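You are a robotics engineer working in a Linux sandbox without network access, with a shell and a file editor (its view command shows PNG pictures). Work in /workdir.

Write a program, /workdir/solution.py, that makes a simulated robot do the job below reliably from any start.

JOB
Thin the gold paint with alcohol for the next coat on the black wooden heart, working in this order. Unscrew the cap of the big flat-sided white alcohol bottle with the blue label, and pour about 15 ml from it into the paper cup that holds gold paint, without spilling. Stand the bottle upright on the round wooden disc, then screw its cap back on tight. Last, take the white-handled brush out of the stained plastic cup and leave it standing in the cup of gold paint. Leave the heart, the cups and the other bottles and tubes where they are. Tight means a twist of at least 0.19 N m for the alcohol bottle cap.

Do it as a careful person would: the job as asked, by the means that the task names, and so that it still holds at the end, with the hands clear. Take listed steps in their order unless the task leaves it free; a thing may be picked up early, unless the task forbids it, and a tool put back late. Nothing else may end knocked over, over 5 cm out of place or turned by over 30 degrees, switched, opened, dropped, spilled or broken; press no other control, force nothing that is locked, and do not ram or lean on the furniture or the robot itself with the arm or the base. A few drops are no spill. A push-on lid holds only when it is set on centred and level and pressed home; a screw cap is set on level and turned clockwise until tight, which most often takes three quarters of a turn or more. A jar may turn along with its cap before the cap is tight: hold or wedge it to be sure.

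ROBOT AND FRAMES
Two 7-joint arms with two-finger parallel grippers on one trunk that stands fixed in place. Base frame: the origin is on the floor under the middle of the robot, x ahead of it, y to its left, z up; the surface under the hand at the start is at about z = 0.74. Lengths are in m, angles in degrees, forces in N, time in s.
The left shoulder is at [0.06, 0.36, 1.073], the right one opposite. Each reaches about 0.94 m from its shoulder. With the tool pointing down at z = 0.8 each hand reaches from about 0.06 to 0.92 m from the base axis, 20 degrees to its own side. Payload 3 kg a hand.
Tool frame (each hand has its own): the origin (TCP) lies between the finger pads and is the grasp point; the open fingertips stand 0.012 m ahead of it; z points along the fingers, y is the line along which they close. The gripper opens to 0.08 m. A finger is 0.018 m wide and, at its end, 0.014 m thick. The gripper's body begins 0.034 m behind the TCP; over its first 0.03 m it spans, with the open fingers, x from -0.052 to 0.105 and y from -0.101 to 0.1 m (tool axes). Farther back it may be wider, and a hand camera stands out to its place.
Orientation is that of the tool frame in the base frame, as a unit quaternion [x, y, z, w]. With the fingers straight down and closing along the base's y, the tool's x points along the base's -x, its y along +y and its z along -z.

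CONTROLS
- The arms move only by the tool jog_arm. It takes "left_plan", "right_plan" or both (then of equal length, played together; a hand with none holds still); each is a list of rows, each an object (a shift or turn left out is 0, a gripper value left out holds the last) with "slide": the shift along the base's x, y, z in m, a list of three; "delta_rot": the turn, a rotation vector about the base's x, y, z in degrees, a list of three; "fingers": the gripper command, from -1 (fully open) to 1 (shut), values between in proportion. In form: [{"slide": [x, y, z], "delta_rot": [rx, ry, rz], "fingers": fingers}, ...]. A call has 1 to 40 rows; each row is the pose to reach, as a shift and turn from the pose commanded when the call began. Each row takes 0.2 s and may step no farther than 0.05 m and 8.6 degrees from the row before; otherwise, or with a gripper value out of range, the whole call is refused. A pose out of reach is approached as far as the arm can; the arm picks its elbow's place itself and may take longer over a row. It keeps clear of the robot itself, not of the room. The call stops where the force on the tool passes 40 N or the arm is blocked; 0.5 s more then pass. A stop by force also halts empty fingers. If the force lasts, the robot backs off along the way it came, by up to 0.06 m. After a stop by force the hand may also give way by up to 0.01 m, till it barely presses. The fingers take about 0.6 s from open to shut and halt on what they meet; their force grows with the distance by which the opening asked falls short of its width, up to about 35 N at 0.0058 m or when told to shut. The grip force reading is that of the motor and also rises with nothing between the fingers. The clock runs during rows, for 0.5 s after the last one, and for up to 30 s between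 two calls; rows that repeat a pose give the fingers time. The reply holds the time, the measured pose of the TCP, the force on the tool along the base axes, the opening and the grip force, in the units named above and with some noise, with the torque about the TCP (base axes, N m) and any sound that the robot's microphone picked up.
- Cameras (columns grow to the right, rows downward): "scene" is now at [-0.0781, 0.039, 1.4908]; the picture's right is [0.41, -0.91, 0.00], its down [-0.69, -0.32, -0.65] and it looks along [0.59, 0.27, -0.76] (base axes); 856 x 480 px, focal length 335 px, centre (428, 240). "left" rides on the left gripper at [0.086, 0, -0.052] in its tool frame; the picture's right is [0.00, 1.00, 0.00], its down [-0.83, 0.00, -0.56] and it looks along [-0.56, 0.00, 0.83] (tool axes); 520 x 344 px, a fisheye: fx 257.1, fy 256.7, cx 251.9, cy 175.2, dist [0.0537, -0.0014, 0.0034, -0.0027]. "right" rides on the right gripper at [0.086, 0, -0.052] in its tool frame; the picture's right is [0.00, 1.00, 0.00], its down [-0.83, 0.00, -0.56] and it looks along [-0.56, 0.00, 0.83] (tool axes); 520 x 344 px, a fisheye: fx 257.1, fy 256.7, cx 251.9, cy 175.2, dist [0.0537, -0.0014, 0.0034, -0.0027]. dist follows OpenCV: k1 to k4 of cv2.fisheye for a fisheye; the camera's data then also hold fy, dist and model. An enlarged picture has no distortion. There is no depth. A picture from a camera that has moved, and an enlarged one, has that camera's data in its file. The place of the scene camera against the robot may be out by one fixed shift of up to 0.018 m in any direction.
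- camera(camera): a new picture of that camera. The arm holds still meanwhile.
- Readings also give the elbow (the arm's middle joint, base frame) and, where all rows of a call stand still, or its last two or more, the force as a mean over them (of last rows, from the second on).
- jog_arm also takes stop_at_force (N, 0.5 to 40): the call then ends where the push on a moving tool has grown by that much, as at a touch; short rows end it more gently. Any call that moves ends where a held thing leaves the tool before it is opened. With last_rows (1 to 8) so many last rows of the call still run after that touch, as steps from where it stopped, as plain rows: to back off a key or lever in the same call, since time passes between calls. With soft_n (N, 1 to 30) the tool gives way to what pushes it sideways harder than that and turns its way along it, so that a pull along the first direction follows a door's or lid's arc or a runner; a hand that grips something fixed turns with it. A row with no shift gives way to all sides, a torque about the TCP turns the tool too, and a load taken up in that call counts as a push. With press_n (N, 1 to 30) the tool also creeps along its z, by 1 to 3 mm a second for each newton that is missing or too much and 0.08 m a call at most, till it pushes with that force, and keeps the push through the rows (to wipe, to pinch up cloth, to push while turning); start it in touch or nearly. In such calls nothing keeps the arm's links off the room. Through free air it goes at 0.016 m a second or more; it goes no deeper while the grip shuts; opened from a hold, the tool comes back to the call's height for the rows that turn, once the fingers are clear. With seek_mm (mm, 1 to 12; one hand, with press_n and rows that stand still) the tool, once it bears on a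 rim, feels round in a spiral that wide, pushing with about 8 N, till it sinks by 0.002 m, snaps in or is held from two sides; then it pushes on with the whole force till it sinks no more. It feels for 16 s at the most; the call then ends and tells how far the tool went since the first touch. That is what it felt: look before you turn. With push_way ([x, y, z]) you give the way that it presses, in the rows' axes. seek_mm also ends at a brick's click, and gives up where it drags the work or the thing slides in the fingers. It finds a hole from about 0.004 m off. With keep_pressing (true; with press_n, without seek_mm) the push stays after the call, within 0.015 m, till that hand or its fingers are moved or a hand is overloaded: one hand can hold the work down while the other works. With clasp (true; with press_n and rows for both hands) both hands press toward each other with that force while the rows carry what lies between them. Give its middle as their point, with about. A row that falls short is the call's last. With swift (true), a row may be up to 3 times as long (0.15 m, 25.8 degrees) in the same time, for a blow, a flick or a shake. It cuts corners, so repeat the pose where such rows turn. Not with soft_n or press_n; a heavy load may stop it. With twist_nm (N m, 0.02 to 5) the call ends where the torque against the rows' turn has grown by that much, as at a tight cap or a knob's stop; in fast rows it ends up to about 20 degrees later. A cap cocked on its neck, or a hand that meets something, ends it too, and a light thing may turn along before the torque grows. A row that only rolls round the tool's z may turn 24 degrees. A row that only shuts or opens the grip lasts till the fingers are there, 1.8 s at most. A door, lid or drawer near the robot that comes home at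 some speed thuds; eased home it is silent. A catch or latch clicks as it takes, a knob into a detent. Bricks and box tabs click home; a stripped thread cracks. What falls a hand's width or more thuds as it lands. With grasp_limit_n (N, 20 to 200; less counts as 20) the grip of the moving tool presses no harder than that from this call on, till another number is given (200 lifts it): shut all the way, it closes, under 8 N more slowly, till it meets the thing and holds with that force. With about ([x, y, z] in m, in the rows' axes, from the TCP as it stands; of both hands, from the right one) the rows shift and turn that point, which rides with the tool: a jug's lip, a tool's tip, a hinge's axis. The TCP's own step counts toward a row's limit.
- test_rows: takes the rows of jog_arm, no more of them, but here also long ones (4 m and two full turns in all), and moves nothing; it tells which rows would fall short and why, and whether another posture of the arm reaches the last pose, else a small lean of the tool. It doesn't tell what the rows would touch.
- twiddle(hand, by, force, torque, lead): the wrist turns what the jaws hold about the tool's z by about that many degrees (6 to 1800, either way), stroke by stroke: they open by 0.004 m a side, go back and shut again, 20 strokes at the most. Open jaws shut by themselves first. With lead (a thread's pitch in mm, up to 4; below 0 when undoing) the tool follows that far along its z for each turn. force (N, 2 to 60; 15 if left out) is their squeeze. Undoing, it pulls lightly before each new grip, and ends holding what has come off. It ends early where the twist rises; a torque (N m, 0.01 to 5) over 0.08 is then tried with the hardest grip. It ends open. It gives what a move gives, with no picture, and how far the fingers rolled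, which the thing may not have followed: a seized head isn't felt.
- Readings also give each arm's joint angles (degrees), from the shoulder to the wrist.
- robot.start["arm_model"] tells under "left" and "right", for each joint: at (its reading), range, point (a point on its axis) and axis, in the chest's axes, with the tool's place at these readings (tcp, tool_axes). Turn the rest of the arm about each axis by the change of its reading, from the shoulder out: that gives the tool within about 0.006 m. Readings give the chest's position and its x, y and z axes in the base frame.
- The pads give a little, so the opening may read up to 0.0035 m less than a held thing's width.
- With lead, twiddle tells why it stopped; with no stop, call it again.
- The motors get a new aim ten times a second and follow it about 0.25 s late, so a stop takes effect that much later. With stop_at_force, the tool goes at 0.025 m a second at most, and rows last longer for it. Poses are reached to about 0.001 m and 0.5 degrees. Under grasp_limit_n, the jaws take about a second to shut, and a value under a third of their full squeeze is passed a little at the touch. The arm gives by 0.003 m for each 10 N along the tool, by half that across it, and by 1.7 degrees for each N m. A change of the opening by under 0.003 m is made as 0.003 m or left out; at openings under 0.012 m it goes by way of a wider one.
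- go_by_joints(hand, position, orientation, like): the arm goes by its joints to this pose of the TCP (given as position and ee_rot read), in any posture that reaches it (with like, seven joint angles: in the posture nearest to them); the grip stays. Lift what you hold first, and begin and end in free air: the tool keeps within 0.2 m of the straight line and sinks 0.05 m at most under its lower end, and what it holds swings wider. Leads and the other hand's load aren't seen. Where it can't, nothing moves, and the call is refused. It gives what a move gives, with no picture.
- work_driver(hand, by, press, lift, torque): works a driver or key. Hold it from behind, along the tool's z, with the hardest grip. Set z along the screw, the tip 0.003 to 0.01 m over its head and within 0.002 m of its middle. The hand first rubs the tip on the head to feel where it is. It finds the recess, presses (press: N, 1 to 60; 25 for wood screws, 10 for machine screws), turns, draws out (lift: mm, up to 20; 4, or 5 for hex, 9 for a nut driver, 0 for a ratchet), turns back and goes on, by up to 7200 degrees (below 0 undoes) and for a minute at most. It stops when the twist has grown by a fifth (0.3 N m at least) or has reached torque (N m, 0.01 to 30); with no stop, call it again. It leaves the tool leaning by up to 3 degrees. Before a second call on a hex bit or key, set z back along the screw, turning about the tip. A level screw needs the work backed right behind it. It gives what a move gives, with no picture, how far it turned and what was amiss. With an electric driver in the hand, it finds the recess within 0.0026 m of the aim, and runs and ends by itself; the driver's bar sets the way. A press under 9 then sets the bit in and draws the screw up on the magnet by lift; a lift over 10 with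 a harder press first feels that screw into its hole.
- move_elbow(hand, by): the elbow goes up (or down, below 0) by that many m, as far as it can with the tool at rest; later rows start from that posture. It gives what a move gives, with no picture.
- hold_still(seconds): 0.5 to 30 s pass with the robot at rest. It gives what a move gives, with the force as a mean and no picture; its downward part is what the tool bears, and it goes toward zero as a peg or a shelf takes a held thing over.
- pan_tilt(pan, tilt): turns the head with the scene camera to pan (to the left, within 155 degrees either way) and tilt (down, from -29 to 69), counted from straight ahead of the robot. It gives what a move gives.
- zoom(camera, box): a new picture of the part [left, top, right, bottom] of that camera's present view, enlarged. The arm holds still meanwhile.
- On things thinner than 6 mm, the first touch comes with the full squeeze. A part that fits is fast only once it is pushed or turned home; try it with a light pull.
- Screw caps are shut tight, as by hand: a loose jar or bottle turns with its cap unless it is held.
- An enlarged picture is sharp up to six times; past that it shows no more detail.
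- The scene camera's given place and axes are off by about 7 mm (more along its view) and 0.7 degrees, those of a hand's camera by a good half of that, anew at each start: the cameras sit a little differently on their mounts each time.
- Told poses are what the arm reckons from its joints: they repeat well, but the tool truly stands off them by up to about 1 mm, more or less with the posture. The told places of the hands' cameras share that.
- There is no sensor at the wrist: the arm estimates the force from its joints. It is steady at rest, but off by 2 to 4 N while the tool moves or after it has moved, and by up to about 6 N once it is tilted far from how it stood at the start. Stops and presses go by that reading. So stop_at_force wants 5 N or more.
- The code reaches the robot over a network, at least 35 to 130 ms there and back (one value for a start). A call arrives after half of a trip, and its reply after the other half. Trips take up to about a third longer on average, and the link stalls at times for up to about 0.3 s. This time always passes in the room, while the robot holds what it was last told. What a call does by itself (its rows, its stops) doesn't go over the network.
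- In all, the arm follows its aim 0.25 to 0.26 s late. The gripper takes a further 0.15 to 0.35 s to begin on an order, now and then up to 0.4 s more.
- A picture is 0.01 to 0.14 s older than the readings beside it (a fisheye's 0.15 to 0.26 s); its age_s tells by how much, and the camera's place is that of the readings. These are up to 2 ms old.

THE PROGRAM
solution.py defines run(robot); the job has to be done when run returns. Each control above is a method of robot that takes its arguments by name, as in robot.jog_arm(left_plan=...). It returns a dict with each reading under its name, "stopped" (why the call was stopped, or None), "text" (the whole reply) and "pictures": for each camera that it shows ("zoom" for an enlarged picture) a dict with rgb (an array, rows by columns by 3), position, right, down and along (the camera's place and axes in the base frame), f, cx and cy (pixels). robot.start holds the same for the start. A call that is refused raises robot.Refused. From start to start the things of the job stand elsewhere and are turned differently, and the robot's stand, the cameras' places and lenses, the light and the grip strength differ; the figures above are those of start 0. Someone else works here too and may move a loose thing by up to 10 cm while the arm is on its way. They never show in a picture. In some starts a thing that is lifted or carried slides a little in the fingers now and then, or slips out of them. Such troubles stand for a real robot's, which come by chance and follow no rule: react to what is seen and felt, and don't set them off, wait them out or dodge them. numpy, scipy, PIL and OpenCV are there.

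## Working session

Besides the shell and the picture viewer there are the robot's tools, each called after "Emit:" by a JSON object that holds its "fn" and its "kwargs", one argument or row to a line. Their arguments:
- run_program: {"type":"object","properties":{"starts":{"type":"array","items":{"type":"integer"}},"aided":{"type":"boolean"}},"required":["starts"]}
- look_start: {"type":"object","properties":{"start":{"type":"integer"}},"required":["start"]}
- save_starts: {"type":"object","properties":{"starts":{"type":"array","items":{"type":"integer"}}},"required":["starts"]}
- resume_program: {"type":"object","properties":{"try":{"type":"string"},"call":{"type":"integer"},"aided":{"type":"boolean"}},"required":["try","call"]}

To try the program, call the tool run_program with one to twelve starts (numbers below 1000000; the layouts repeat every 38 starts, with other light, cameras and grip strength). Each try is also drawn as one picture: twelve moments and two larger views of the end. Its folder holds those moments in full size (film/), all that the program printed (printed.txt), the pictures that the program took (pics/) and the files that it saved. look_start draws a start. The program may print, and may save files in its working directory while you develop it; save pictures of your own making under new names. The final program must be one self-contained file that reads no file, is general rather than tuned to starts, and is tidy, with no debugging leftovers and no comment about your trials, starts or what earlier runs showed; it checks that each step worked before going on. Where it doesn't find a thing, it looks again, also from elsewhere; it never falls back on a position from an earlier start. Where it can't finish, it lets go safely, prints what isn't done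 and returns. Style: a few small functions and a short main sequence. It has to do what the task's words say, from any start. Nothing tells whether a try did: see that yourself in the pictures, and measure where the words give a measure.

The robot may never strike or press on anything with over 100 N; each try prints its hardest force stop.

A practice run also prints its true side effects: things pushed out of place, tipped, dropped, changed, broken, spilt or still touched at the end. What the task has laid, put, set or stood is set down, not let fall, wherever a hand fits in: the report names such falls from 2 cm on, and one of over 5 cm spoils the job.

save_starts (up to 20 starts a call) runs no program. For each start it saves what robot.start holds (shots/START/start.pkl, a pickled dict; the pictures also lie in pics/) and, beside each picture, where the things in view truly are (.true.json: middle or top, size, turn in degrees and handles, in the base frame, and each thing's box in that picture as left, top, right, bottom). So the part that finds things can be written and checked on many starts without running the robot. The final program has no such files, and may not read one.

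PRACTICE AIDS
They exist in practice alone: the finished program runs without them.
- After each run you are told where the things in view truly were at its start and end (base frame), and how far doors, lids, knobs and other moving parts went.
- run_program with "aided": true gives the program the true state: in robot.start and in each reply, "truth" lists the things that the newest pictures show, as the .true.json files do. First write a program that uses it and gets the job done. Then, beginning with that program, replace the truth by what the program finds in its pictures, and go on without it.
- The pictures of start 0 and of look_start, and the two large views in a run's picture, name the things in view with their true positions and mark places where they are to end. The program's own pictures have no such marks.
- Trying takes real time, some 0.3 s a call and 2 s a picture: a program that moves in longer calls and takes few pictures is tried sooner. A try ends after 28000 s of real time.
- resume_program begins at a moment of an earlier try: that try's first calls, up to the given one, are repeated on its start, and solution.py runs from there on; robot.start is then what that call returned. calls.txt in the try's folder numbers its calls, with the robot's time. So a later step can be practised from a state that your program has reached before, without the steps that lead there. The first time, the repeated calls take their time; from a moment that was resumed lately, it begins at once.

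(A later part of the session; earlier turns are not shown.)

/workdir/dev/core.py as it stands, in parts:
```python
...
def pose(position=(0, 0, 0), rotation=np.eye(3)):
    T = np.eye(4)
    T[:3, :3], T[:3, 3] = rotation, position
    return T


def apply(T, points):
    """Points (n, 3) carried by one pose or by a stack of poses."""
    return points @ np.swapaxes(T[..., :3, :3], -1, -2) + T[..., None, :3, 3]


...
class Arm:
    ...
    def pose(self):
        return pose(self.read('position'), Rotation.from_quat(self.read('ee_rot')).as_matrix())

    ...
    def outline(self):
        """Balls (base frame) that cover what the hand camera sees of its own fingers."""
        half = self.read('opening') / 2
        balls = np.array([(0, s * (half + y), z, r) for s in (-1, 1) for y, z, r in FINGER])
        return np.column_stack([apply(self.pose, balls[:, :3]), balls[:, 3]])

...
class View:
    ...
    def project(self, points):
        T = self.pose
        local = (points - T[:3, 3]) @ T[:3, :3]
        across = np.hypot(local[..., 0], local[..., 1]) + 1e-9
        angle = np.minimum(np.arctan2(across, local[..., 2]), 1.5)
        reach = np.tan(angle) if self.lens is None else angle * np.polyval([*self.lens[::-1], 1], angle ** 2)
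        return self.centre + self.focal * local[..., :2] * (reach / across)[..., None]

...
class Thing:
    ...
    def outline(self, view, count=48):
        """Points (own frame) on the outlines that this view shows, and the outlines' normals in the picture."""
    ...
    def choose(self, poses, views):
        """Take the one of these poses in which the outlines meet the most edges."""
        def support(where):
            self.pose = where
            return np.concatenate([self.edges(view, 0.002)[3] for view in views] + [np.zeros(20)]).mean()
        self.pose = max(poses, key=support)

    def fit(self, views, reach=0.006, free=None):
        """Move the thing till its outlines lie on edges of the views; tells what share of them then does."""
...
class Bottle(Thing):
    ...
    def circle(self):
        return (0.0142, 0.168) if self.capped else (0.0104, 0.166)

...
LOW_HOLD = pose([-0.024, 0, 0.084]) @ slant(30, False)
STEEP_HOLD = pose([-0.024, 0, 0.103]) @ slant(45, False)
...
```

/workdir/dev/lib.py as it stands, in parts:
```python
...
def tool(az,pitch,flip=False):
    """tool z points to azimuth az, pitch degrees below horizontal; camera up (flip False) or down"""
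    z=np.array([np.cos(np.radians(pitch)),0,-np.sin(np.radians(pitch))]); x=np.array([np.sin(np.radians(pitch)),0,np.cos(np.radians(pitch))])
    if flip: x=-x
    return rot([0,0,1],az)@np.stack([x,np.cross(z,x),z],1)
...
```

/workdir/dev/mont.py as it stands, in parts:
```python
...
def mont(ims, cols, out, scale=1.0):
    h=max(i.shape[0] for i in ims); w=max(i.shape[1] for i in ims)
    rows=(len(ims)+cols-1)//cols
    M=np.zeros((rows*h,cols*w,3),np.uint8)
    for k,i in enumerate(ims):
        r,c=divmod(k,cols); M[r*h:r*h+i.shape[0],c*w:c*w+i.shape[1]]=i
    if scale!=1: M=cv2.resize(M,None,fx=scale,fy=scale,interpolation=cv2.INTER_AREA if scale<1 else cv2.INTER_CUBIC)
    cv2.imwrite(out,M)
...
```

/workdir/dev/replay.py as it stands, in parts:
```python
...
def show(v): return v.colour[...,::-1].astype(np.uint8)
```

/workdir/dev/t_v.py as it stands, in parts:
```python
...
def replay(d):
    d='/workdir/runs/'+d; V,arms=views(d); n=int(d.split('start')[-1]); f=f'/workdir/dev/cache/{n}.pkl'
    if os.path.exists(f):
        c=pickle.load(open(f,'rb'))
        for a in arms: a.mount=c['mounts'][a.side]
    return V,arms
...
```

```bash
cd /workdir; cat src/50_open.py src/55_carry.py src/70_close.py; cat dev/x_common.py dev/x_4.py dev/x_5.py dev/x_6.py
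```

```text
# ---------------------------------------------------------------- the bottle and its cap

CAP_SEAT = pose(UP * 0.154)       # the tight cap, in the bottle's frame
# The tool that holds the bottle by its flat sides, likewise: below the cap, or steeper for a long reach.
LOW_HOLD = pose([-0.024, 0, 0.084]) @ slant(30, False)
STEEP_HOLD = pose([-0.024, 0, 0.103]) @ slant(45, False)
FLIPS = np.array([np.eye(4), turn(z=180)])
PITCHES = (90, 70, 55)            # how steeply a hand may come at the cap
CAP_WIDTH, CAP_GAP, BODY_WIDTH = 0.029, 0.042, 0.051
LEAD, THREAD = 0.003 / 360, 520   # the cap's rise for a degree, and the degrees that take it off


def cap_grips(pitches, step=15):
    """Tool poses in the cap's frame that put the pads on its sides, the fingertips above its lower edge."""
    return np.array([turn(z=bearing) @ pose(UP * np.interp(pitch, [45, 90], [0.0122, 0.0095])) @ slant(pitch) @ pose(UP * -0.004)
                     for pitch in pitches for bearing in range(0, 360, step)])


def hold_path(hold):
    """Before the bottle, on it, and lifting it."""
    return np.array([pose([-0.06, 0, 0.035]) @ hold, hold, raised(hold, 0.08)])


def arcs(arm, bottle, place, grips, spans, **how):
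    """Paths that come to the cap and turn clockwise with it (bottle's frame), their scores and their postures."""
    turns = np.array([[CAP_SEAT @ turn(z=-angle) @ grip for angle in np.linspace(0, span, 5)] for span in spans for grip in grips])
    paths = np.concatenate([turns[:, :1] @ pose(UP * -0.07), raised(turns[:, :1], 0.03), turns, raised(turns[:, -1:], 0.04)], 1)
    scores, ways = arm.postures(place @ paths, skip=[bottle], opening=CAP_GAP, load=NO_LOAD, **how)
    return paths, scores + np.repeat(spans, len(grips)) / 300 + 0.2 * (-paths[:, 0, 2, 2]), ways


def teamwork(holder, bottle, places, pitches=PITCHES, need=0.012, seeds=6):
    """For the bottle in each pose, how well this arm steadies it while the other turns its cap, and in what postures."""
    bare = {'opening': OPEN, 'load': NO_LOAD}
    scores, ways = holder.postures(places[:, None] @ hold_path(LOW_HOLD), need, seeds, skip=[bottle], partner=holder.other.rest, **bare)
    merits = np.full(len(places), -np.inf)
    for i in ranked(scores + RNG.uniform(0, 1, len(scores)), 80):
        turning = arcs(holder.other, bottle, places[i], cap_grips(pitches, 30), [40], need=need, seeds=seeds,
                       partner=holder.bulk(ways[i, :2], **bare))[1]
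        merits[i] = min(scores[i], turning.max())
    return merits, ways


def fetch(arms, bottle, places, merits):
    """Carry the bottle by its cap to the best of these poses that a hand can give it."""
    grips = CAP_SEAT @ cap_grips((90, 65, 50, 38))
    paths = from_above(grips, (0.06, 0, 0.06, 0.13, 0.2))
    places, merits = (places[:, None] @ FLIPS).reshape(-1, 4, 4), np.repeat(merits, 2)
    choices = []
    for arm in arms:
        scores = arm.postures(bottle.pose @ paths, seeds=20, skip=[bottle], opening=0.05)[0]
        onward = np.full(len(grips), -np.inf)
        for i in ranked(scores, 30):
            ends = arm.postures(from_above(places @ grips[i]), 0.012, 6, skip=[bottle], opening=0.05)[0]
            onward[i] = np.minimum(ends, merits).max()
        choices.append(((scores + onward).max(), arm, onward))
    _, arm, onward = max(choices, key=lambda choice: choice[0])
    arm.grip(0.05)
    i = approach(arm, bottle, paths, merits=onward, need=0.007, seeds=30)
    arm.move(*bottle.pose @ paths[i, :2], speed=0.06)
    grasp(arm, bottle, CAP_WIDTH)
    lift(arm, 0.2)
    put_away(arm, places, 0.05, merits)


def best_team(holders, bottle, pitches=PITCHES, need=0.007):
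    """For the bottle where it stands: the best arm to steady it, the bottle's pose for that and the postures; or None."""
    places = np.tile(bottle.pose @ FLIPS, (5, 1, 1))
    plans = [teamwork(holder, bottle, places, pitches, need, 12) for holder in holders]
    merits = np.array([plan[0] for plan in plans])
    k, i = np.unravel_index(merits.argmax(), merits.shape)
    return (holders[k], places[i], plans[k][1][i]) if np.isfinite(merits[k, i]) else None


def over_cap(arm, bottle, pitches, **how):
    """Bring the hand before the bottle's top, see that the bottle is there, and tell the arc to turn the cap through."""
    paths, *choices = arcs(arm, bottle, bottle.pose, cap_grips(pitches), (40, 80, 120), need=0.005, seeds=30, **how)
    arc = paths[arm.travel(*choices)]
    if not unmoved(bottle, arm):
        raise Trouble('the bottle has been moved')
    return arc


def steady(holder, place, way, bottle, pitches=PITCHES):
    """Grip the standing bottle's body, with the other hand ready over its top; tells that hand's arc."""
    bottle.pose = place
    holder.other.park()
    holder.grip(OPEN)
    holder.travel(np.zeros(1), way[None])
    arc = over_cap(holder.other, bottle, pitches, partner=holder.bulk(way[:2]))
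    holder.move(*bottle.pose @ hold_path(LOW_HOLD)[:2], speed=0.06)
    grasp(holder, bottle, BODY_WIDTH)
    bottle.fit(holder.other.look(bottle), 0.004)
    holder.hold(bottle)
    return arc


def twist(arm, bottle, angle, **options):
    """Turn the hand about the bottle's axis, along its thread; tells why it stopped."""
    turns = [pose(bottle.place + UP * LEAD * a) @ turn(z=a) @ pose(-bottle.place) for a in np.linspace(0, angle, 5)[1:]]
    return arm.move(*turns @ arm.pose, **options)


def unscrew(opener, bottle, cap, arc):
    """Turn the cap stroke by stroke, till a light pull lifts it off."""
    span = -difference(arc[2], arc[-2])[1][2]
    opener.grip(CAP_GAP)
    opener.move(*bottle.pose @ arc[:2], speed=0.06)
    for turned in np.arange(0, 2 * THREAD, span):
        opener.move(*raised(bottle.pose, LEAD * min(turned, THREAD)) @ arc[2:-1], speed=0.05, spin=40)
        if abs(opener.grip(0) - CAP_WIDTH) > 0.004:
            raise Trouble('the fingers miss the cap')
        twist(opener, bottle, span, spin=30)
        if turned + span > THREAD + 30:
            seat = opener.pose
            cap.pose = raised(bottle.pose @ CAP_SEAT, LEAD * THREAD)
            opener.hold(cap)
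            if not opener.move(raised(seat, 0.02), speed=0.01, stop_at_force=9):
                bottle.capped = False
                return lift(opener, 0.03)
            opener.move(seat, speed=0.02)
        opener.release(CAP_GAP)
    raise Trouble('the cap does not come off')


def cappers(arms, bottle, place):
    """The arms, each with a pitch, that can turn the cap of a bottle in this pose."""
    return [(arm, pitch) for pitch in PITCHES for arm in arms
            if arcs(arm, bottle, place, cap_grips([pitch]), [40], need=0.007, partner=arm.other.rest)[1].max() > -np.inf]


def picking(arm, pitch, cap, spots):
    """Whether this arm can pick the cap up from each of these spots."""
    paths = from_above((standing(spots, 360)[:, None] @ cap_grips([pitch], 30)).reshape(-1, 4, 4))
    scores = arm.postures(paths, seeds=6, skip=[cap], opening=0.05, load=NO_LOAD, partner=arm.other.rest)[0]
    return np.isfinite(scores).reshape(len(spots), -1).any(1)


def lay_down(arm, cap, users):
    """Put the cap on the table, clear of other things, where most of the users (arm and pitch) can pick it up."""
    room = arm.room
    spots = np.vstack([room.spots(0.05, [arm], count=60), room.spots(0.05, [arm, arm.other], count=30)])
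    served = sum(picking(*user, cap, spots) for user in users) / max(len(users), 1)
    merits = 2 * (served > 0) + served + np.minimum(room.distance(spots + 0.003 * UP), 0.15) / 0.3
    put_away(arm, standing(spots, 30), 0.05, np.repeat(merits, 12))
    room.things.append(cap)


def open_bottle(pourer, hold, bottle, cap, disc):
    """Bring the bottle to where both hands can work on it, and take its cap off."""
    arms = [pourer, pourer.other]
    for fetched in range(4):
        team = best_team(arms, bottle, need=0.007 if fetched else 0.015)
        if team:
            holder = team[0]
            unscrew(holder.other, bottle, cap, steady(*team, bottle))
            holder.release(OPEN)
            withdraw(holder)
            return lay_down(holder.other, cap, cappers(arms, bottle, raised(disc.pose, 0.006)))
        places = standing(pourer.room.spots(0.06, arms, [bottle]))
        merits = np.max([teamwork(arm, bottle, places)[0] for arm in arms], 0) + 0.3 * (reach(pourer, hold, bottle, places) > 0.5)
        merits = np.maximum(merits, RNG.uniform(-2, -1, len(merits)))
        chosen = np.append(ranked(merits, 24), ranked(-merits, 16))
        fetch(arms, bottle, places[chosen], merits[chosen])
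    raise Trouble('the bottle does not get to a place where it can be opened')


# ---------------------------------------------------------------- carrying the open bottle

def reach(arm, hold, bottle, places):
    """How well this arm takes the bottle in this hold, from either end, were it standing in each of these poses."""
    paths = (places[:, None] @ FLIPS).reshape(-1, 1, 4, 4) @ hold_path(hold)
    scores = arm.postures(paths, 0.011, skip=[bottle], opening=OPEN, load=NO_LOAD, partner=arm.other.rest)[0]
    return scores.reshape(-1, 2).max(1)


def take(arm, hold, bottle):
    """Grip the standing bottle's body and lift it, while the other hand watches."""
    arm.grip(OPEN)
    i = approach(arm, bottle, FLIPS[:, None] @ hold_path(hold), watched=True, need=0.006, seeds=60)
    bottle.pose = bottle.pose @ FLIPS[i]
    arm.move(*bottle.pose @ hold_path(hold)[:2], speed=0.06)
    grasp(arm, bottle, BODY_WIDTH)
    lift(arm, 0.08)
    if slid(arm, arm.other.look(bottle)) > 0.008:
        raise Trouble('the bottle slides in the fingers')
    arm.other.park()


def take_up(pourer, hold, bottle):
    """Get the bottle into the pourer's hand; where that can't reach it, it is first stood elsewhere."""
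    if not np.isfinite(reach(pourer, hold, bottle, bottle.pose[None])[0]):
        options = list(itertools.product((pourer, pourer.other), (LOW_HOLD, STEEP_HOLD)))
        places = standing(pourer.room.spots(0.06, [pourer, pourer.other], [bottle], 40))
        merits = reach(pourer, hold, bottle, places)
        carrier, grip = max(options, key=lambda option: min(reach(*option, bottle, bottle.pose[None])[0],
                                                            np.minimum(merits, reach(*option, bottle, places)).max()))
        take(carrier, grip, bottle)
        put_away(carrier, places, OPEN, merits)
    take(pourer, hold, bottle)


def stand_on(disc, arm, bottle):
    """Stand the held bottle on the disc, turned so that both hands can work on it if they can at all."""
    places = standing(UP * 0.006, 15)
    team = np.max([teamwork(holder, bottle, disc.pose @ places)[0] for holder in (arm, arm.other)], 0)
    merits = np.maximum(np.maximum(team, np.roll(team, len(team) // 2)), -1)
    i = approach(arm, disc, from_above(places @ np.linalg.inv(arm.grasp), (0.09, 0)), True, merits, opening=OPEN, seeds=40)
    slid(arm, arm.other.look(bottle))
    set_down(arm, disc.pose @ places[i], OPEN)
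    withdraw(arm)


# ---------------------------------------------------------------- capping

def capping_plan(arms, bottle, cap):
    """The arm that screws the cap on, its pitch, and how the other one steadies the bottle (None: it can't)."""
    able = [user for user in cappers(arms, bottle, bottle.pose) if picking(*user, cap, cap.place[None])[0]]
    for arm, pitch in able:
        team = best_team([arm.other], bottle, [pitch])
        if team:
            return arm, pitch, team
    if not able:
        raise Trouble('no hand reaches both the cap and the bottle')
    return *able[0], None


def pick_cap(arm, cap, pitch):
    paths = from_above(cap_grips([pitch]))
    arm.grip(0.05)
    i = approach(arm, cap, paths, need=0.006, seeds=40)
    arm.move(*cap.pose @ paths[i], speed=0.05)
    grasp(arm, cap, CAP_WIDTH)
    arm.room.things.remove(cap)
    lift(arm, 0.06)


import sys,time,pickle,glob; sys.path.insert(0,'/workdir/dev'); from harness import Logged
np.set_printoptions(precision=4,suppress=True,linewidth=160)
def load_survey(arms,things,key):
    for f in glob.glob('/workdir/dev/cache/*.pkl'):
        c=pickle.load(open(f,'rb'))
        if np.abs(np.array(c['key'])-key).max()<0.0003: break
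    else: return False
    room=arms[0].room
    for a in arms: a.mount=c['mounts'][a.side]
    for t in room.things:
        if type(t).__name__ in c['poses']: t.pose=c['poses'][type(t).__name__]
    room.points,room.white,room.paper,room.known=c['points'].astype(float),c['white'],c['paper'],c['known']; room.set_height(c['height'])
    return True
def tell(arm,tag=''):
    print(f"  {tag} t={arm.state['clock']} {arm.side} p={arm.pose[:3,3]} q={arm.joints.round()} F={arm.read('wrist_force')} T={arm.read('ft_torque')} open={arm.read('opening')}",flush=True)
def truths(robot,*names):
    for k,t in robot.truth.items():
        if any(n in k for n in names): print('   truth',{a:b for a,b in t.items() if a not in('box','size')})
def stash(name,arms,things):
    pickle.dump(dict(model=arms[0].state['arm_model'],key=arms[0].state['key'],things=[dict(vars(t),brush=None) for t in things],held=[(None if a.held is None else things.index(a.held),a.grasp) for a in arms]),open(f'/workdir/dev/cache/{name}.stash','wb'))
def begin(robot,name=None):
    robot=Logged(robot); state=dict(robot.start); room=Room(); st=None
    if name: st=pickle.load(open(f'/workdir/dev/cache/{name}.stash','rb')); state['arm_model']=st['model']; state['key']=st['key']
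    else: state['key']=robot.start['pictures']['left']['position']
    R,L=arms=[Arm(robot,state,s,room) for s in('right','left')]; L.other,R.other=R,L
    brush=Brush(); things=[Bottle(),Cup(),Disc(),Tumbler(brush),brush,Cap()]; room.things=things[:5]
    assert load_survey(arms,things,state['key'])
    if st:
        for t,v in zip(things,st['things']): vars(t).update({a:b for a,b in v.items() if a!='brush'})
        for a,(i,g) in zip(arms,st['held']): a.held=None if i is None else things[i]; a.grasp=g
    return robot,arms,things
def run(robot):
    robot,arms,things=begin(robot); R,L=arms; bottle,cup,disc,tumbler,brush,cap=things
    def where(tag): print(tag,'t',R.state['clock'],'bottle',bottle.place,round(np.degrees(np.arctan2(bottle.pose[1,0],bottle.pose[0,0]))),'cap',cap.place,'disc',disc.place); truths(robot,'alcohol','blank')
    R.park(); L.park()
    P,hold=(L,LOW_HOLD) if disc.place[0]<0.7 else (R,STEEP_HOLD)
    open_bottle(P,hold,bottle,cap,disc); where('opened')
    take_up(P,hold,bottle); where('taken')
    stand_on(disc,P,bottle); where('stood')
    arm,pitch,team=capping_plan(arms,bottle,cap); print(arm.side,pitch,team is not None)
    pick_cap(arm,cap,pitch); where('cap')
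    arc=steady(*team,bottle,[pitch]) if team else over_cap(arm,bottle,[pitch]); where('over'); tell(arm)
    v=arm.picture(); v.enlarged(cap.place+0.007*UP,0.03); v.enlarged(bottle.place+0.16*UP,0.04)
    bottle.arc=arc; stash(f"c{R.state['key'][0]:.4f}",arms,things); print(f"c{R.state['key'][0]:.4f}")
def run(robot):
    robot,arms,things=begin(robot,'c0.3743'); R,L=arms; bottle,cup,disc,tumbler,brush,cap=things; arc=bottle.arc; bottle.capped=False
    def tr(tag):
        v=R.picture(); t=robot.truth['alcohol bottle cap']; b=robot.truth['alcohol bottle']; print(tag,'cap',t['centre'],t['yaw'],t['tilt'],'b',b['centre'],b['yaw'],'z',R.pose[2,3],'F',R.read('wrist_force'),'T',R.read('ft_torque'),R.read('opening')); return v
    span = -difference(arc[2], arc[-2])[1][2]; print('span',span)
    print(bottle.fit(R.look(bottle),0.004),bottle.place)
    seat=bottle.pose@arc[2]
    R.move(raised(seat,0.03),speed=0.05); v=tr('over'); v.enlarged(bottle.top+0.01*UP,0.04)
    print(R.lower(0.03),R.pose[2,3]-seat[2,3]); v=tr('down'); v.enlarged(bottle.top,0.04)
    for k in range(20):
        a=R.pose; s=twist(R,bottle,-span,spin=15,twist_nm=0.3); ang=difference(a,R.pose)[1][2]
        tr(f'{k} turned {ang:.1f} {bool(s)}')
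        if s: break
        R.release(CAP_GAP); R.move(*raised(bottle.pose,0.002)@arc[-2:1:-1],speed=0.05,spin=40); R.grip(0)
    for k in range(6):
        twist(R,bottle,-2,spin=10); tr('more')
def run(robot):
    robot,arms,things=begin(robot,'c0.3743'); R,L=arms; bottle,cup,disc,tumbler,brush,cap=things
    R.release(0.06); withdraw(R); home=L.pose; B=pose([0.359,-0.153,0.746])@turn(z=-87)
    for hold,d in ((LOW_HOLD,np.eye(4)),(LOW_HOLD,pose([0,0,0.008])),(LOW_HOLD,pose([-0.005,0,0.025])),(STEEP_HOLD,np.eye(4)),(STEEP_HOLD,pose([-0.004,0,0.01]))):
        L.release(OPEN); L.move(B@d@hold,speed=0.05); L.grip(0); T=L.pose; L.move(raised(T,0.03),speed=0.03); L.picture(); L.move(raised(T,0.09)@turn(y=40),speed=0.05); L.picture(); L.move(raised(T,0.02),T,speed=0.04)
```

```bash
cd /workdir; cat dev/t_v.py dev/t_fit.py dev/harness.py dev/lg.py dev/t_plan.py dev/t_o.py; ls runs/021_start51 runs/021_start51/pics
```

```text
from world import *
def replay(d):
    d='/workdir/runs/'+d; V,arms=views(d); n=int(d.split('start')[-1]); f=f'/workdir/dev/cache/{n}.pkl'
    if os.path.exists(f):
        c=pickle.load(open(f,'rb'))
        for a in arms: a.mount=c['mounts'][a.side]
    return V,arms
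def yaw(T): return round(np.degrees(np.arctan2(T[1,0],T[0,0])),1)
if __name__=='__main__':
  V,arms=replay('017_start51'); ims=[]
  for v in V[3:]:
    b=Bottle(pose([0.4193,-0.4067,0.74])@turn(z=-118)); b.capped=False; p=b.place.copy()
    c=circles([v],*(b.circle[0],b.circle[1]+TABLE),b.place,0.03)
    ok=find(b,[v],b.place,0.012); print(v.file[-14:],ok,((b.place-p)*1000).round(1),yaw(b.pose),c[1][:2],c[2][:1],round(b.fit([v],0.001),2),end=' | ')
    k=Cap(pose([0.24,-0.1445,0.74])); p=k.place.copy(); c=circles([v],k.circle[0],k.circle[1]+TABLE,k.place,0.03)
    ok=find(k,[v],k.place,0.012); print(ok,((k.place-p)*1000).round(1),c[1][:2],c[2][:1])
    ims+=[overlay(v,b,260),overlay(v,k,260,half=25)]
  mont(ims[:12],6,'/tmp/m.png')
from t_map import *
def true_things(n):
    T=truth.things(n%38); out={}
    for k,c,name in(('disc',Disc,'round blank'),('cup',Cup,'gold paint cup'),('bottle',Bottle,'alcohol bottle')):
        t=T[name]; out[k]=c(pose([*t['centre'][:2],TABLE])@turn(z=t['yaw']*(k=='bottle')))
    return out
def overlay(v,th,size=200,half=None,found=True):
    pts,nor,edge,w,scale=th.edges(v,0.002); pix=v.project(apply(th.pose,pts))
    if len(pix)<3: return np.zeros((size,size,3),np.uint8)
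    c=(pix.max(0)+pix.min(0))/2; half=half or np.ptp(pix,axis=0).max()*0.65; k=size/2/half
    M=np.array([[k,0,size/2-k*c[0]],[0,k,size/2-k*c[1]]]); im=cv2.warpAffine(show(v),M,(size,size),flags=cv2.INTER_CUBIC)
    for p in pix: cv2.circle(im,tuple(((p*k+M[:,2])*16).astype(int)),14,(0,200,0),-1,cv2.LINE_AA,4)
    return im
if __name__=='__main__':
  for d in sys.argv[1:]:
    V,arms=cached(d); n=int(d.split('start')[-1]); print(d)
    for a in arms:
        print(' ',a.side,'mount',a.mount[:3,3]*1000,end=' ')
        for k,th in true_things(n).items():
            p0=th.place.copy(); U=[v for v in V if v.arm is a and np.linalg.norm(v.eye[:2]-p0[:2])<0.4]
            s=th.fit(U,0.008,free=list(th.free)+[2]) if U else 0
            print(k,len(U),round(s,2),np.round((th.place-p0)*1000,1),end=' ')
        print()
import json,time,numpy as np
class Logged:
    def __init__(s,robot):
        s._r=robot; s.start=robot.start; s.Refused=robot.Refused; s._f=open('log.jsonl','w'); s._t=time.time(); s.truth={}
        s._w('start',{},robot.start)
    def _w(s,name,k,r):
        for t in r.get('truth') or []: s.truth[t['name']]=t
        s._f.write(json.dumps({'name':name,'wall':round(time.time()-s._t,1),'args':k,'r':{a:b for a,b in r.items() if a not in('pictures','text')},'tail':r.get('text','').split('head pan')[-1][-300:]},default=lambda o:np.asarray(o).tolist())+'\n'); s._f.flush()
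    def __getattr__(s,name):
        def f(**k):
            try: r=getattr(s._r,name)(**k)
            except s.Refused as e:
                print('  REFUSED',name,str(e)[:200]); s._w(name,k,{'refused':str(e)}); raise
            s._w(name,k,r)
            if r.get('stopped') and 'as much as was asked' not in r['stopped'] and 'amount asked' not in r['stopped']: print('  stopped:',name,r['stopped'][:150])
            return r
        return f
import sys,json,numpy as np
d=sys.argv[1]; a=int(sys.argv[2]) if len(sys.argv)>2 else 0; b=int(sys.argv[3]) if len(sys.argv)>3 else 9999
L=[json.loads(l) for l in open(f'/workdir/runs/{d}/log.jsonl')]
if a<0: a+=len(L)
for i,e in list(enumerate(L))[a:b]:
    r,k=e['r'],e['args']
    if 'clock' not in r: print(i,e['name'],k.get('camera',''),r.get('refused','')[:100]); continue
    s='left' if 'left_plan' in k or k.get('hand')=='left' else 'right' if 'right_plan' in k or k.get('hand')=='right' else None
    if not s: print(i,e['name'],r['clock']); continue
    o={x:y for x,y in k.items() if x not in('left_plan','right_plan','position','orientation','like','hand')}
    pl=k.get(s+'_plan'); last=f"{len(pl)}r "+' '.join(f'{x[0]}={np.round(y,3)}' for x,y in pl[-1].items()) if pl else ''
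    print(i,e['name'][:6],s[0],r['clock'],r[s+'_position'],'F',r[s+'_wrist_force'],'T',r[s+'_ft_torque'],'o',r[s+'_opening'],last,o or '',(r.get('stopped') or '')[:110])
from world import *
import fake,core,time
def setup(n):
    room,T=synthetic(n); T['tumbler'].brush=T['brush']; T['cap']=Cap()
    robot=fake.Fake(n%38); state=dict(robot.start)
    R,L=arms=[Arm(robot,state,s,room) for s in('right','left')]; L.other,R.other=R,L
    if n>37:
        c=pickle.load(open(f'/workdir/dev/cache/{n}.pkl','rb'))
        room.points,room.white,room.paper,room.known=c['points'].astype(float),c['white'],c['paper'],c['known']; room.set_height(c['height'])
    return robot,room,T,arms
core.unmoved=lambda t,a:True
core.grasp=lambda arm,t,w:(arm.grip(w),arm.hold(t),True)[2]
core.Arm.lower=lambda s,d:(s.move(raised(s.pose,-(d-0.01))),True)[1]
core.Arm.picture=lambda s:None
core.Thing.fit=lambda s,*a,**k:1
_grip=core.Arm.grip
core.Arm.grip=lambda s,o,**k:_grip(s,o or 0.029)
_travel=core.Arm.travel
def travel(s,scores,ways):
    try: return _travel(s,scores,ways)
    except Trouble:
        print('   travel failed',s.side,'finite',np.isfinite(scores).sum(),'of',len(scores),'best',scores.max(),'own gap',s.clearance(s.joints).round(3),'goal gap',s.clearance(ways[ranked(scores,3),0]).round(3) if np.isfinite(scores).any() else '',s.joints.round(),ways[scores.argmax(),0].round(),s.pose[:3,3].round(2)); raise
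core.Arm.travel=travel
core.Arm.look=lambda s,t:None
core.slid=lambda a,v:0
def why(arm,paths,**how):
    s,w=arm.postures(paths,need=-0.05,seeds=20,**how); print('  why',np.isfinite(s).sum())
    for i in ranked(s,3):
        g=arm.clearance(w[i],exact=True,**how); k=g.argmin(); c,r=arm.balls(w[i,k],how.get('opening'),how.get('load')); c=c[0]
        d=arm.room.distance(c,[*how.get('skip',()),arm.held])-r; d[:2]=1; j=d.argmin(); o=ball_distance(c,np.vstack([arm.other.column,arm.other.bulk()]))-r
        print('   ',round(s[i],2),'step',k,g.round(3),w[i,k].round(),'room ball',j,c[j].round(3),d[j].round(3),'other',o.min().round(3),'table',(c[:,2]-r-TABLE)[:39].min().round(3))
from t_plan import *
import traceback
for n in map(int,sys.argv[1:]):
    t=time.time(); robot,room,T,arms=setup(n); b=T['bottle']; R,L=arms; cap=T['cap']; disc=T['disc']; out=f'{n}:'
    for a in arms: a.park()
    P,hold=(L,LOW_HOLD) if disc.place[0]<0.7 and n!=22 else (R,STEEP_HOLD)
    try:
        open_bottle(P,hold,b,cap,disc); out+=f' opened at {b.place[:2].round(2)} cap {cap.place[:2].round(2)} n={robot.n}'
        take_up(P,hold,b); out+=f' taken at {b.place[:2].round(2)}'
        stand_on(disc,P,b)
        arm,pitch,team=capping_plan(arms,b,cap); out+=f' capper {arm.side} {pitch} {team is not None}'
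        pick_cap(arm,cap,pitch)
        arc=steady(*team,b,[pitch]) if team else over_cap(arm,b,[pitch]); out+=f' span {difference(arc[2],arc[-2])[1][2]:.0f}'
    except Trouble as e:
        out+=f' TROUBLE {e} {[f.name for f in traceback.extract_tb(e.__traceback__)][1:]}'
    print(out,f'{time.time()-t:.0f}s',flush=True)
runs/021_start51:
calls.txt
film
film.png
log.jsonl
pics
printed.txt
solution.py

runs/021_start51/pics:
312_right.json
312_right.png
332_left.json
332_left.png
335_left.json
335_left.png
342_left.json
342_left.png
345_left.json
345_left.png
353_left.json
353_left.png
356_left.json
356_left.png
363_left.json
363_left.png
366_left.json
366_left.png
373_left.json
373_left.png
377_left.json
377_left.png
```

```bash
cd /workdir; cat dev/fake.py dev/mont.py dev/truth.py | head -150; ls dev/cache
```

```text
import sys; sys.path.insert(0,'/workdir/dev')
import numpy as np, core, truth
from scipy.spatial.transform import Rotation
class Fake:
    """kinematic stand-in for the robot"""
    class Refused(Exception): pass
    def __init__(s,n):
        s.start=truth.start(n); s.st={k:v for k,v in s.start.items() if k!='pictures'}
        s.arms={h:core.Arm(None,s.st,h,None) for h in('left','right')}; s.n=0
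    def _set(s,h,q):
        T=s.arms[h].forward(q)[0][0]
        s.st[h+'_joint angles']=q.tolist(); s.st[h+'_position']=T[:3,3].tolist(); s.st[h+'_ee_rot']=Rotation.from_matrix(T[:3,:3]).as_quat().tolist()
    def go_by_joints(s,hand,position,orientation,like):
        s._set(hand,np.array(like)); s.st['clock']+=1.5; s.n+=1; return dict(s.st,stopped=None)
    def jog_arm(s,left_plan=None,right_plan=None,**k):
        for h,pl in(('left',left_plan),('right',right_plan)):
            if not pl: continue
            a=s.arms[h]; T0=a.pose; q=a.joints[None]
            for r in pl:
                G=core.pose(T0[:3,3]+r.get('slide',[0,0,0]),core.turn(*r.get('delta_rot',[0,0,0]))[:3,:3]@T0[:3,:3])
                q,ok=a.inverse(G[None],q)
                if 'fingers' in r: s.st[h+'_opening']=(1-r['fingers'])*0.04
            s._set(h,q[0]); s.st['clock']+=0.2*len(pl)+0.5
        s.n+=1
        return dict(s.st,stopped=None,text='' if ok[0] else 'out of reach')
    def camera(s,camera): return {'pictures':{}}
def _cam(s,camera):
    p=dict(s.start['pictures'][camera]); T=s.arms[camera].pose@core.CAMERA
    p.update(position=T[:3,3],right=T[:3,0],down=T[:3,1],along=T[:3,2]); return {'pictures':{camera:p}}
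Fake.camera=_cam
Fake.hold_still=lambda s,seconds: dict(s.st,stopped=None)
import sys, cv2, numpy as np
def mont(ims, cols, out, scale=1.0):
    h=max(i.shape[0] for i in ims); w=max(i.shape[1] for i in ims)
    rows=(len(ims)+cols-1)//cols
    M=np.zeros((rows*h,cols*w,3),np.uint8)
    for k,i in enumerate(ims):
        r,c=divmod(k,cols); M[r*h:r*h+i.shape[0],c*w:c*w+i.shape[1]]=i
    if scale!=1: M=cv2.resize(M,None,fx=scale,fy=scale,interpolation=cv2.INTER_AREA if scale<1 else cv2.INTER_CUBIC)
    cv2.imwrite(out,M)
if __name__=='__main__':
    out=sys.argv[1]; cols=int(sys.argv[2]); sc=float(sys.argv[3])
    mont([cv2.imread(f) for f in sys.argv[4:]],cols,out,sc)
import json,pickle,glob,numpy as np
def things(s):
    T={}
    for c in ['scene','left','right']:
        for t in json.load(open(f'/workdir/shots/{s}/pics/000_{c}.true.json'))['things']: T[t['name']]=t
    return T
def start(s): return pickle.load(open(f'/workdir/shots/{s}/start.pkl','rb'))
38.pkl
38.png
41.pkl
41.png
43.pkl
43.png
46.pkl
46.png
47.pkl
47.png
51.pkl
51.png
55.pkl
55.png
61.pkl
61.png
64.pkl
64.png
69.pkl
69.png
74.pkl
74.png
75.pkl
75.png
b51.stash
c0.3743.stash
```

```bash
cd /workdir; cat dev/world.py dev/t_map.py | head -120; cat > dev/t_in.py <<'E'
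from t_v import *
V,arms=replay('021_start51'); ims=[]
V=[v for v in V if v.arm.side=='left']
holds=[LOW_HOLD]*6+[STEEP_HOLD]*4
for v,hold in zip(V,holds):
    t=[t for t in v.state['truth'] if t['name']=='alcohol bottle'] if 'truth' in v.state else None
    print(v.file[-14:], {k:x for k,x in t[0].items() if k!='box'} if t else None)
E
/tmp/py t_in.py
```

```text
from t_fit import *
def stand(n):
    """table frame -> base frame of layout n"""
    b=truth.things(n%38)['art brush']; a=round((b['yaw']-179)/45)*45
    return pose([*b['centre'][:2],0])@turn(z=a)
def all_things(n):
    T=true_things(n); S=stand(n)
    T['brush']=Brush(S@pose([0,-0.040,0.7447])@turn(x=-30)); T['tumbler']=Tumbler(T['brush']); T['tumbler'].pose=S@pose([0,-0.026,TABLE]); return T
def synthetic(n):
    W=np.load('/workdir/dev/world.npz'); room=Room(); T=all_things(n); room.things=list(T.values())
    P=apply(np.linalg.inv(stand(n)),Room.CELLS.reshape(-1,3)); ij=((P[:,:2]-W['o'])/0.003).round().astype(int).clip(0,len(W['h'])-1)
    h=W['h'][ij[:,0],ij[:,1]].reshape(room.paper.shape); room.paper=W['p'][ij[:,0],ij[:,1]].reshape(room.paper.shape)
    room.set_height(h); return room,T
if __name__=='__main__':
    o=np.array([-1.1,-1.2]); g=np.stack(np.broadcast_arrays(o[0]+np.arange(700)[:,None]*0.003,o[1]+np.arange(700)*0.003,TABLE),-1)
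    H=[];PP=[]
    for d in sorted(glob.glob('/workdir/runs/012_*')):
        n=int(d.split('start')[-1]); V,arms=cached(d); room=Room(); room.things=list(all_things(n).values()); st=[V[i:i+3] for i in range(0,len(V),3)]; room.survey(st)
        B=apply(stand(n),g); ij=room.index(B).round().astype(int)[...,:2].clip(0,len(room.paper)-1)
        ok=(sights(st,Room.CELLS+0.18*UP)>1.5)[ij[...,0],ij[...,1]]&(B[...,0]>0.2)
        H.append(np.where(ok,room.height[ij[...,0],ij[...,1]],np.nan)); PP.append(room.paper[ij[...,0],ij[...,1]]); print(d,flush=True)
    h=np.nan_to_num(np.nanpercentile(H,65,axis=0),nan=TABLE); p=np.mean(PP,0)>0.3
    np.savez('world.npz',h=h,p=p&(h<TABLE+0.014),o=o)
import sys; sys.path.insert(0,'/workdir/dev')
from replay import *; from core import *; from mont import mont; import time,pickle,os
def cached(d,room=None):
    V,arms=views(d,room,last=47); f=d+'/mount.pkl'
    if os.path.exists(f):
        for a,m in zip(arms,pickle.load(open(f,'rb'))): a.mount=m
    else:
        calibrate(V[::3],arms); pickle.dump([a.mount for a in arms],open(f,'wb'))
    return V,arms
_st=core.stereo
def stereo_cached(views):
    f=views[0].file[:-4]+'.cloud.npy'
    if not os.path.exists(f): np.save(f,_st(views).astype(np.float32))
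    return np.load(f).astype(float)
core.stereo=stereo_cached
def draw(room):
    im=cv2.applyColorMap(np.clip((room.height-0.72)/0.28*255,0,255).astype(np.uint8),cv2.COLORMAP_TURBO)
    im[room.paper]=230
    return cv2.resize(im[::-1,::-1][40:270],None,fx=2,fy=2,interpolation=cv2.INTER_NEAREST)
if __name__=='__main__':
    ims=[]
    for d in sys.argv[1:]:
        t=time.time(); V,arms=cached(d); t1=time.time()
        room=Room(); room.survey([V[i:i+3] for i in range(0,len(V),3)]); print(d,t1-t,time.time()-t1)
        ims.append(draw(room))
    mont(ims,3,'/workdir/dev/m0.png')
/312_right.png {'name': 'alcohol bottle', 'centre': [0.358, -0.153, 0.859], 'size': [0.076, 0.051, 0.166], 'yaw': -86.0, 'tilt': 0, 'foot_top_z': [0.776, 0.942]}
s/332_left.png {'name': 'alcohol bottle', 'centre': [0.358, -0.148, 0.904], 'size': [0.076, 0.051, 0.166], 'yaw': -86.0, 'tilt': 40, 'foot_top_z': [0.815, 0.992]}
s/335_left.png {'name': 'alcohol bottle', 'centre': [0.359, -0.154, 0.859], 'size': [0.076, 0.051, 0.166], 'yaw': -85.0, 'tilt': 0, 'foot_top_z': [0.775, 0.942]}
s/342_left.png {'name': 'alcohol bottle', 'centre': [0.358, -0.141, 0.906], 'size': [0.076, 0.051, 0.166], 'yaw': -85.0, 'tilt': 40, 'foot_top_z': [0.817, 0.995]}
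s/345_left.png {'name': 'alcohol bottle', 'centre': [0.358, -0.155, 0.859], 'size': [0.076, 0.051, 0.166], 'yaw': -85.0, 'tilt': 0, 'foot_top_z': [0.775, 0.942]}
s/353_left.png {'name': 'alcohol bottle', 'centre': [0.357, -0.131, 0.905], 'size': [0.076, 0.051, 0.166], 'yaw': -85.0, 'tilt': 39, 'foot_top_z': [0.816, 0.994]}
s/356_left.png {'name': 'alcohol bottle', 'centre': [0.358, -0.154, 0.859], 'size': [0.076, 0.051, 0.166], 'yaw': -86.0, 'tilt': 0, 'foot_top_z': [0.775, 0.942]}
s/363_left.png {'name': 'alcohol bottle', 'centre': [0.358, -0.135, 0.908], 'size': [0.076, 0.051, 0.166], 'yaw': -86.0, 'tilt': 40, 'foot_top_z': [0.819, 0.996]}
s/366_left.png {'name': 'alcohol bottle', 'centre': [0.358, -0.154, 0.859], 'size': [0.076, 0.051, 0.166], 'yaw': -86.0, 'tilt': 0, 'foot_top_z': [0.776, 0.942]}
s/373_left.png {'name': 'alcohol bottle', 'centre': [0.357, -0.129, 0.907], 'size': [0.076, 0.051, 0.166], 'yaw': -85.0, 'tilt': 40, 'foot_top_z': [0.819, 0.996]}
```

```bash
cd /workdir; cat > dev/t_in.py <<'E'
from t_v import *
V,arms=replay('021_start51'); ims=[]
V=[v for v in V if v.arm.side=='left']
holds=[LOW_HOLD]*6+[STEEP_HOLD]*4
for v,hold in zip(V,holds):
    t=[t for t in v.state['truth'] if t['name']=='alcohol bottle'][0]
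    b=Bottle(v.tool@np.linalg.inv(hold)); b.capped=True; before=b.pose; t0=time.time()
    b.choose([before @ pose([x,0,-depth]) for depth in np.arange(-0.003, 0.04, 0.003) for x in (-0.004,0,0.004)], [v])
    s=b.fit([v],0.004,free=(0,2,4))
    d=np.linalg.inv(before)@b.pose
    c=b.pose@[0,0,0.083,1]
    print(v.file[-12:],round(s,2),'rel',(d[:3,3]*1000).round(1),Rotation.from_matrix(d[:3,:3]).as_rotvec(degrees=True).round(1),'centre err',((c[:3]-t['centre'])*1000).round(1),'tilt',np.degrees(np.arccos(b.pose[2,2])).round(1),t['tilt'],round(time.time()-t0,1))
    im=show(v).copy(); pts,_=b.outline(v)
    for p in v.project(apply(b.pose,pts)): cv2.circle(im,tuple((p*16).astype(int)),20,(0,200,0),-1,cv2.LINE_AA,4)
    ims.append(im)
mont(ims,4,'/tmp/m.png',0.8)
E
/tmp/py t_in.py
```

```text
12_right.png 0.0 rel [-4.  0.  3.] [-0. -0. -0.] centre err [0.7 4.3 3. ] tilt 0.1 0 0.1
332_left.png 0.07 rel [-2.2  0.  -4.9] [-0.  -0.4 -0. ] centre err [ 0.2  6.  -1.8] tilt 39.4 40 0.1
335_left.png 0.23 rel [-12.9  -0.  -27.6] [0.  8.7 0. ] centre err [ -0.4   1.1 -21. ] tilt 8.9 0 0.1
342_left.png 0.08 rel [-0.4 -0.  -2.6] [ 0.  -1.6 -0. ] centre err [ 0.5 -1.2  6.5] tilt 38.5 40 0.1
345_left.png 0.33 rel [-12.2   0.  -33. ] [-0.   7.8  0. ] centre err [ 0.8  8.  -9.1] tilt 8.0 0 0.1
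353_left.png 0.14 rel [ 28.9   0.  -13.9] [ -0.  -16.2   0. ] centre err [ 1.3 -4.1  6.8] tilt 23.6 39 0.1
356_left.png 0.27 rel [-10.5   0.    1.7] [-0.   9.2  0. ] centre err [ 1.1 -1.9  0.3] tilt 9.0 0 0.1
363_left.png 0.06 rel [-7.9 -0.   0.9] [0.  2.4 0. ] centre err [0.3 3.4 4. ] tilt 42.6 40 0.1
366_left.png 0.4 rel [-8.2  0.   0.8] [ 0.  10.5  0. ] centre err [ 1.1 -1.7  9. ] tilt 10.7 0 0.1
373_left.png 0.14 rel [-1.9  0.  -5.3] [-0.   4.5  0. ] centre err [ 0.3 -2.6  4. ] tilt 44.5 40 0.1
```

View /tmp/m.png

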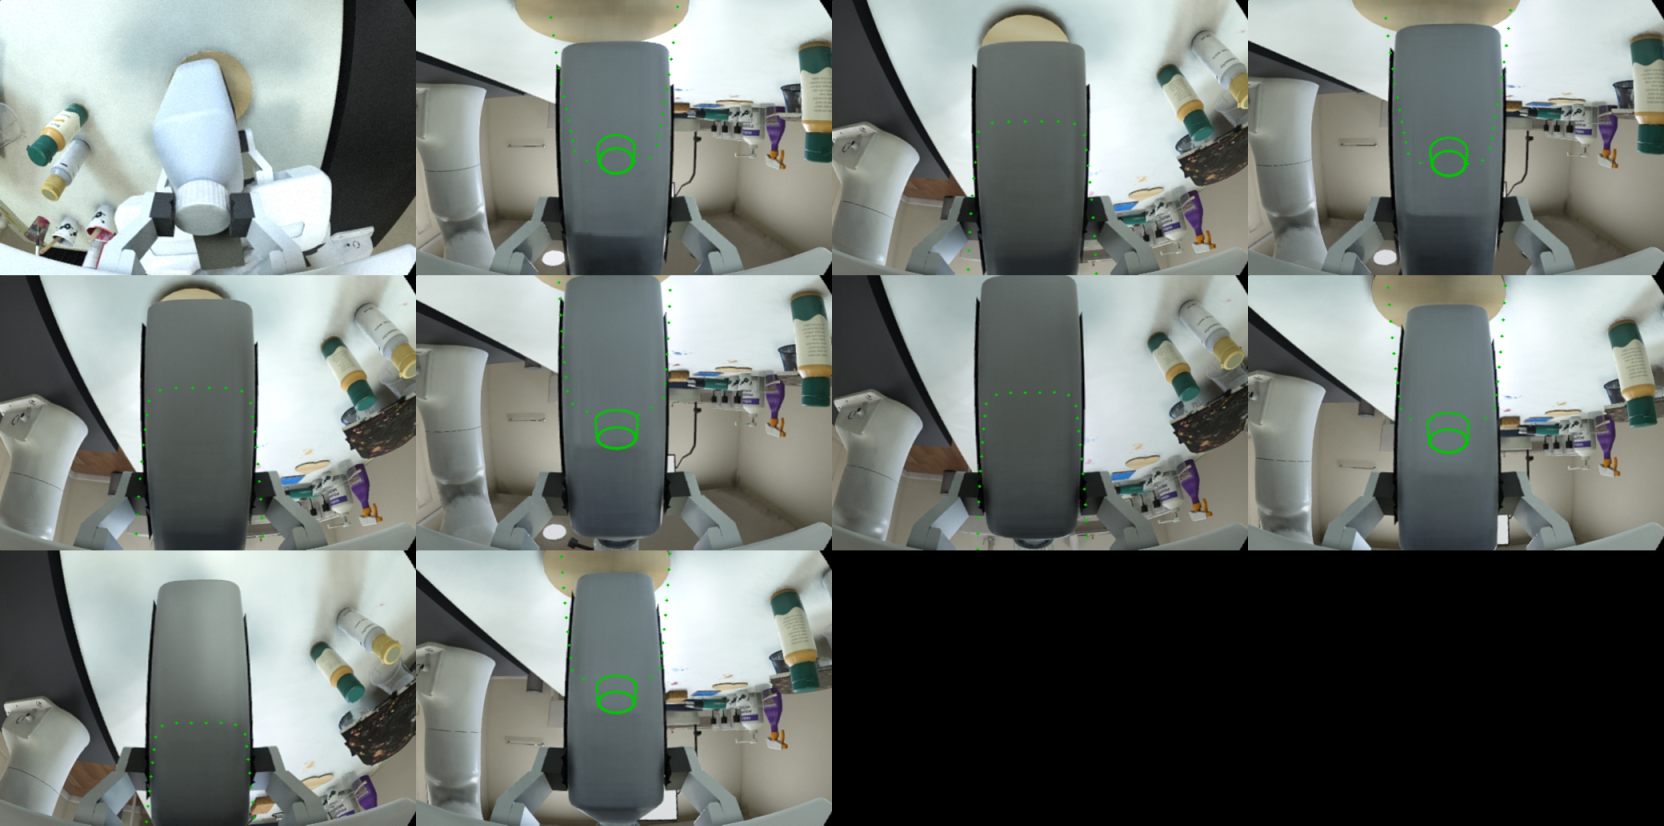

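```bash
cd /workdir; cat dev/replay.py; python3 dev/lg.py 021_start51 0 12
```

```text
import sys; sys.path.insert(0,'/workdir/dev')
import json,glob,cv2,numpy as np, core, truth
np.set_printoptions(precision=4,suppress=True,linewidth=160)
def pic(f):
    p=json.load(open(f[:-4]+'.json')); p['rgb']=cv2.imread(f)[...,::-1].copy(); return p
def views(d,room=None,first=0,last=10**6,hook=None):
    """Rebuild the views of a logged run."""
    n=int(d.rstrip('/').split('start')[-1]); log=[json.loads(l) for l in open(d+'/log.jsonl')]
    state={k:v for k,v in truth.start(n%38).items() if k!='pictures'}; state.update(log[0]['r'])
    L,R=[core.Arm(None,state,s,room) for s in('left','right')]; L.other,R.other=R,L
    files=[f for f in sorted(glob.glob(d+'/pics/*.png'),key=lambda f:int(f.split('/')[-1].split('_')[0])) if int(f.split('/')[-1].split('_')[0])>0]
    out=[]; k=0
    for e in log[1:]:
        state.update(e['r'])
        if e['name'] in('camera','zoom') and 'refused' not in e['r']:
            f=files[k]; k+=1; c=e['args']['camera']
            if c=='scene' or not first<=k-1<=last: continue
            v=core.View(pic(f),L if c=='left' else R); v.file=f; v.state=dict(state); out.append(v)
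    return out,(L,R)
def show(v): return v.colour[...,::-1].astype(np.uint8)
0 start 501.3
1 jog_ar r 505.2 [0.3588, -0.1541, 0.9155] F [-0.1, 1.3, -1.5] T [-0.08, -0.11, -0.14] o 0.06 1r f=-0.5  
2 jog_ar r 507.0 [0.3589, -0.1539, 0.9855] F [-0.7, -0.3, -0.7] T [0.06, -0.02, -0.13] o 0.06 6r s=[0.   0.   0.07] d=[0. 0. 0.]  
3 go_by_ r 508.2 [0.3894, -0.1414, 1.0159] F [-0.5, -0.6, -1.9] T [-0.01, 0.01, 0.03] o 0.06   
4 go_by_ r 509.2 [0.3871, -0.139, 1.0266] F [-0.6, 0.4, -1.9] T [-0.09, -0.11, -0.15] o 0.06   
5 go_by_ r 510.4 [0.4147, -0.1491, 1.047] F [0.7, 0.5, -1.3] T [-0.13, 0.07, -0.29] o 0.06   
6 go_by_ r 511.5 [0.4303, -0.1707, 1.0571] F [-0.4, 0.1, -1.5] T [-0.12, -0.05, -0.21] o 0.06   
7 go_by_ r 512.6 [0.4417, -0.214, 1.0673] F [-0.6, 0.1, -1.0] T [-0.07, 0.09, -0.16] o 0.06   
8 go_by_ r 513.8 [0.4486, -0.2759, 1.0776] F [-0.1, 0.0, -1.8] T [-0.11, 0.05, -0.14] o 0.06   
9 go_by_ r 515.0 [0.4606, -0.3528, 1.0882] F [0.9, -1.4, -2.0] T [-0.01, 0.33, -0.23] o 0.06   
10 go_by_ r 516.4 [0.45, -0.4478, 1.1089] F [-0.1, -0.5, -2.0] T [-0.14, 0.26, -0.18] o 0.06   
11 go_by_ r 517.9 [0.4207, -0.5398, 1.1498] F [0.0, -0.4, -2.7] T [0.17, 0.29, -0.29] o 0.06   
```

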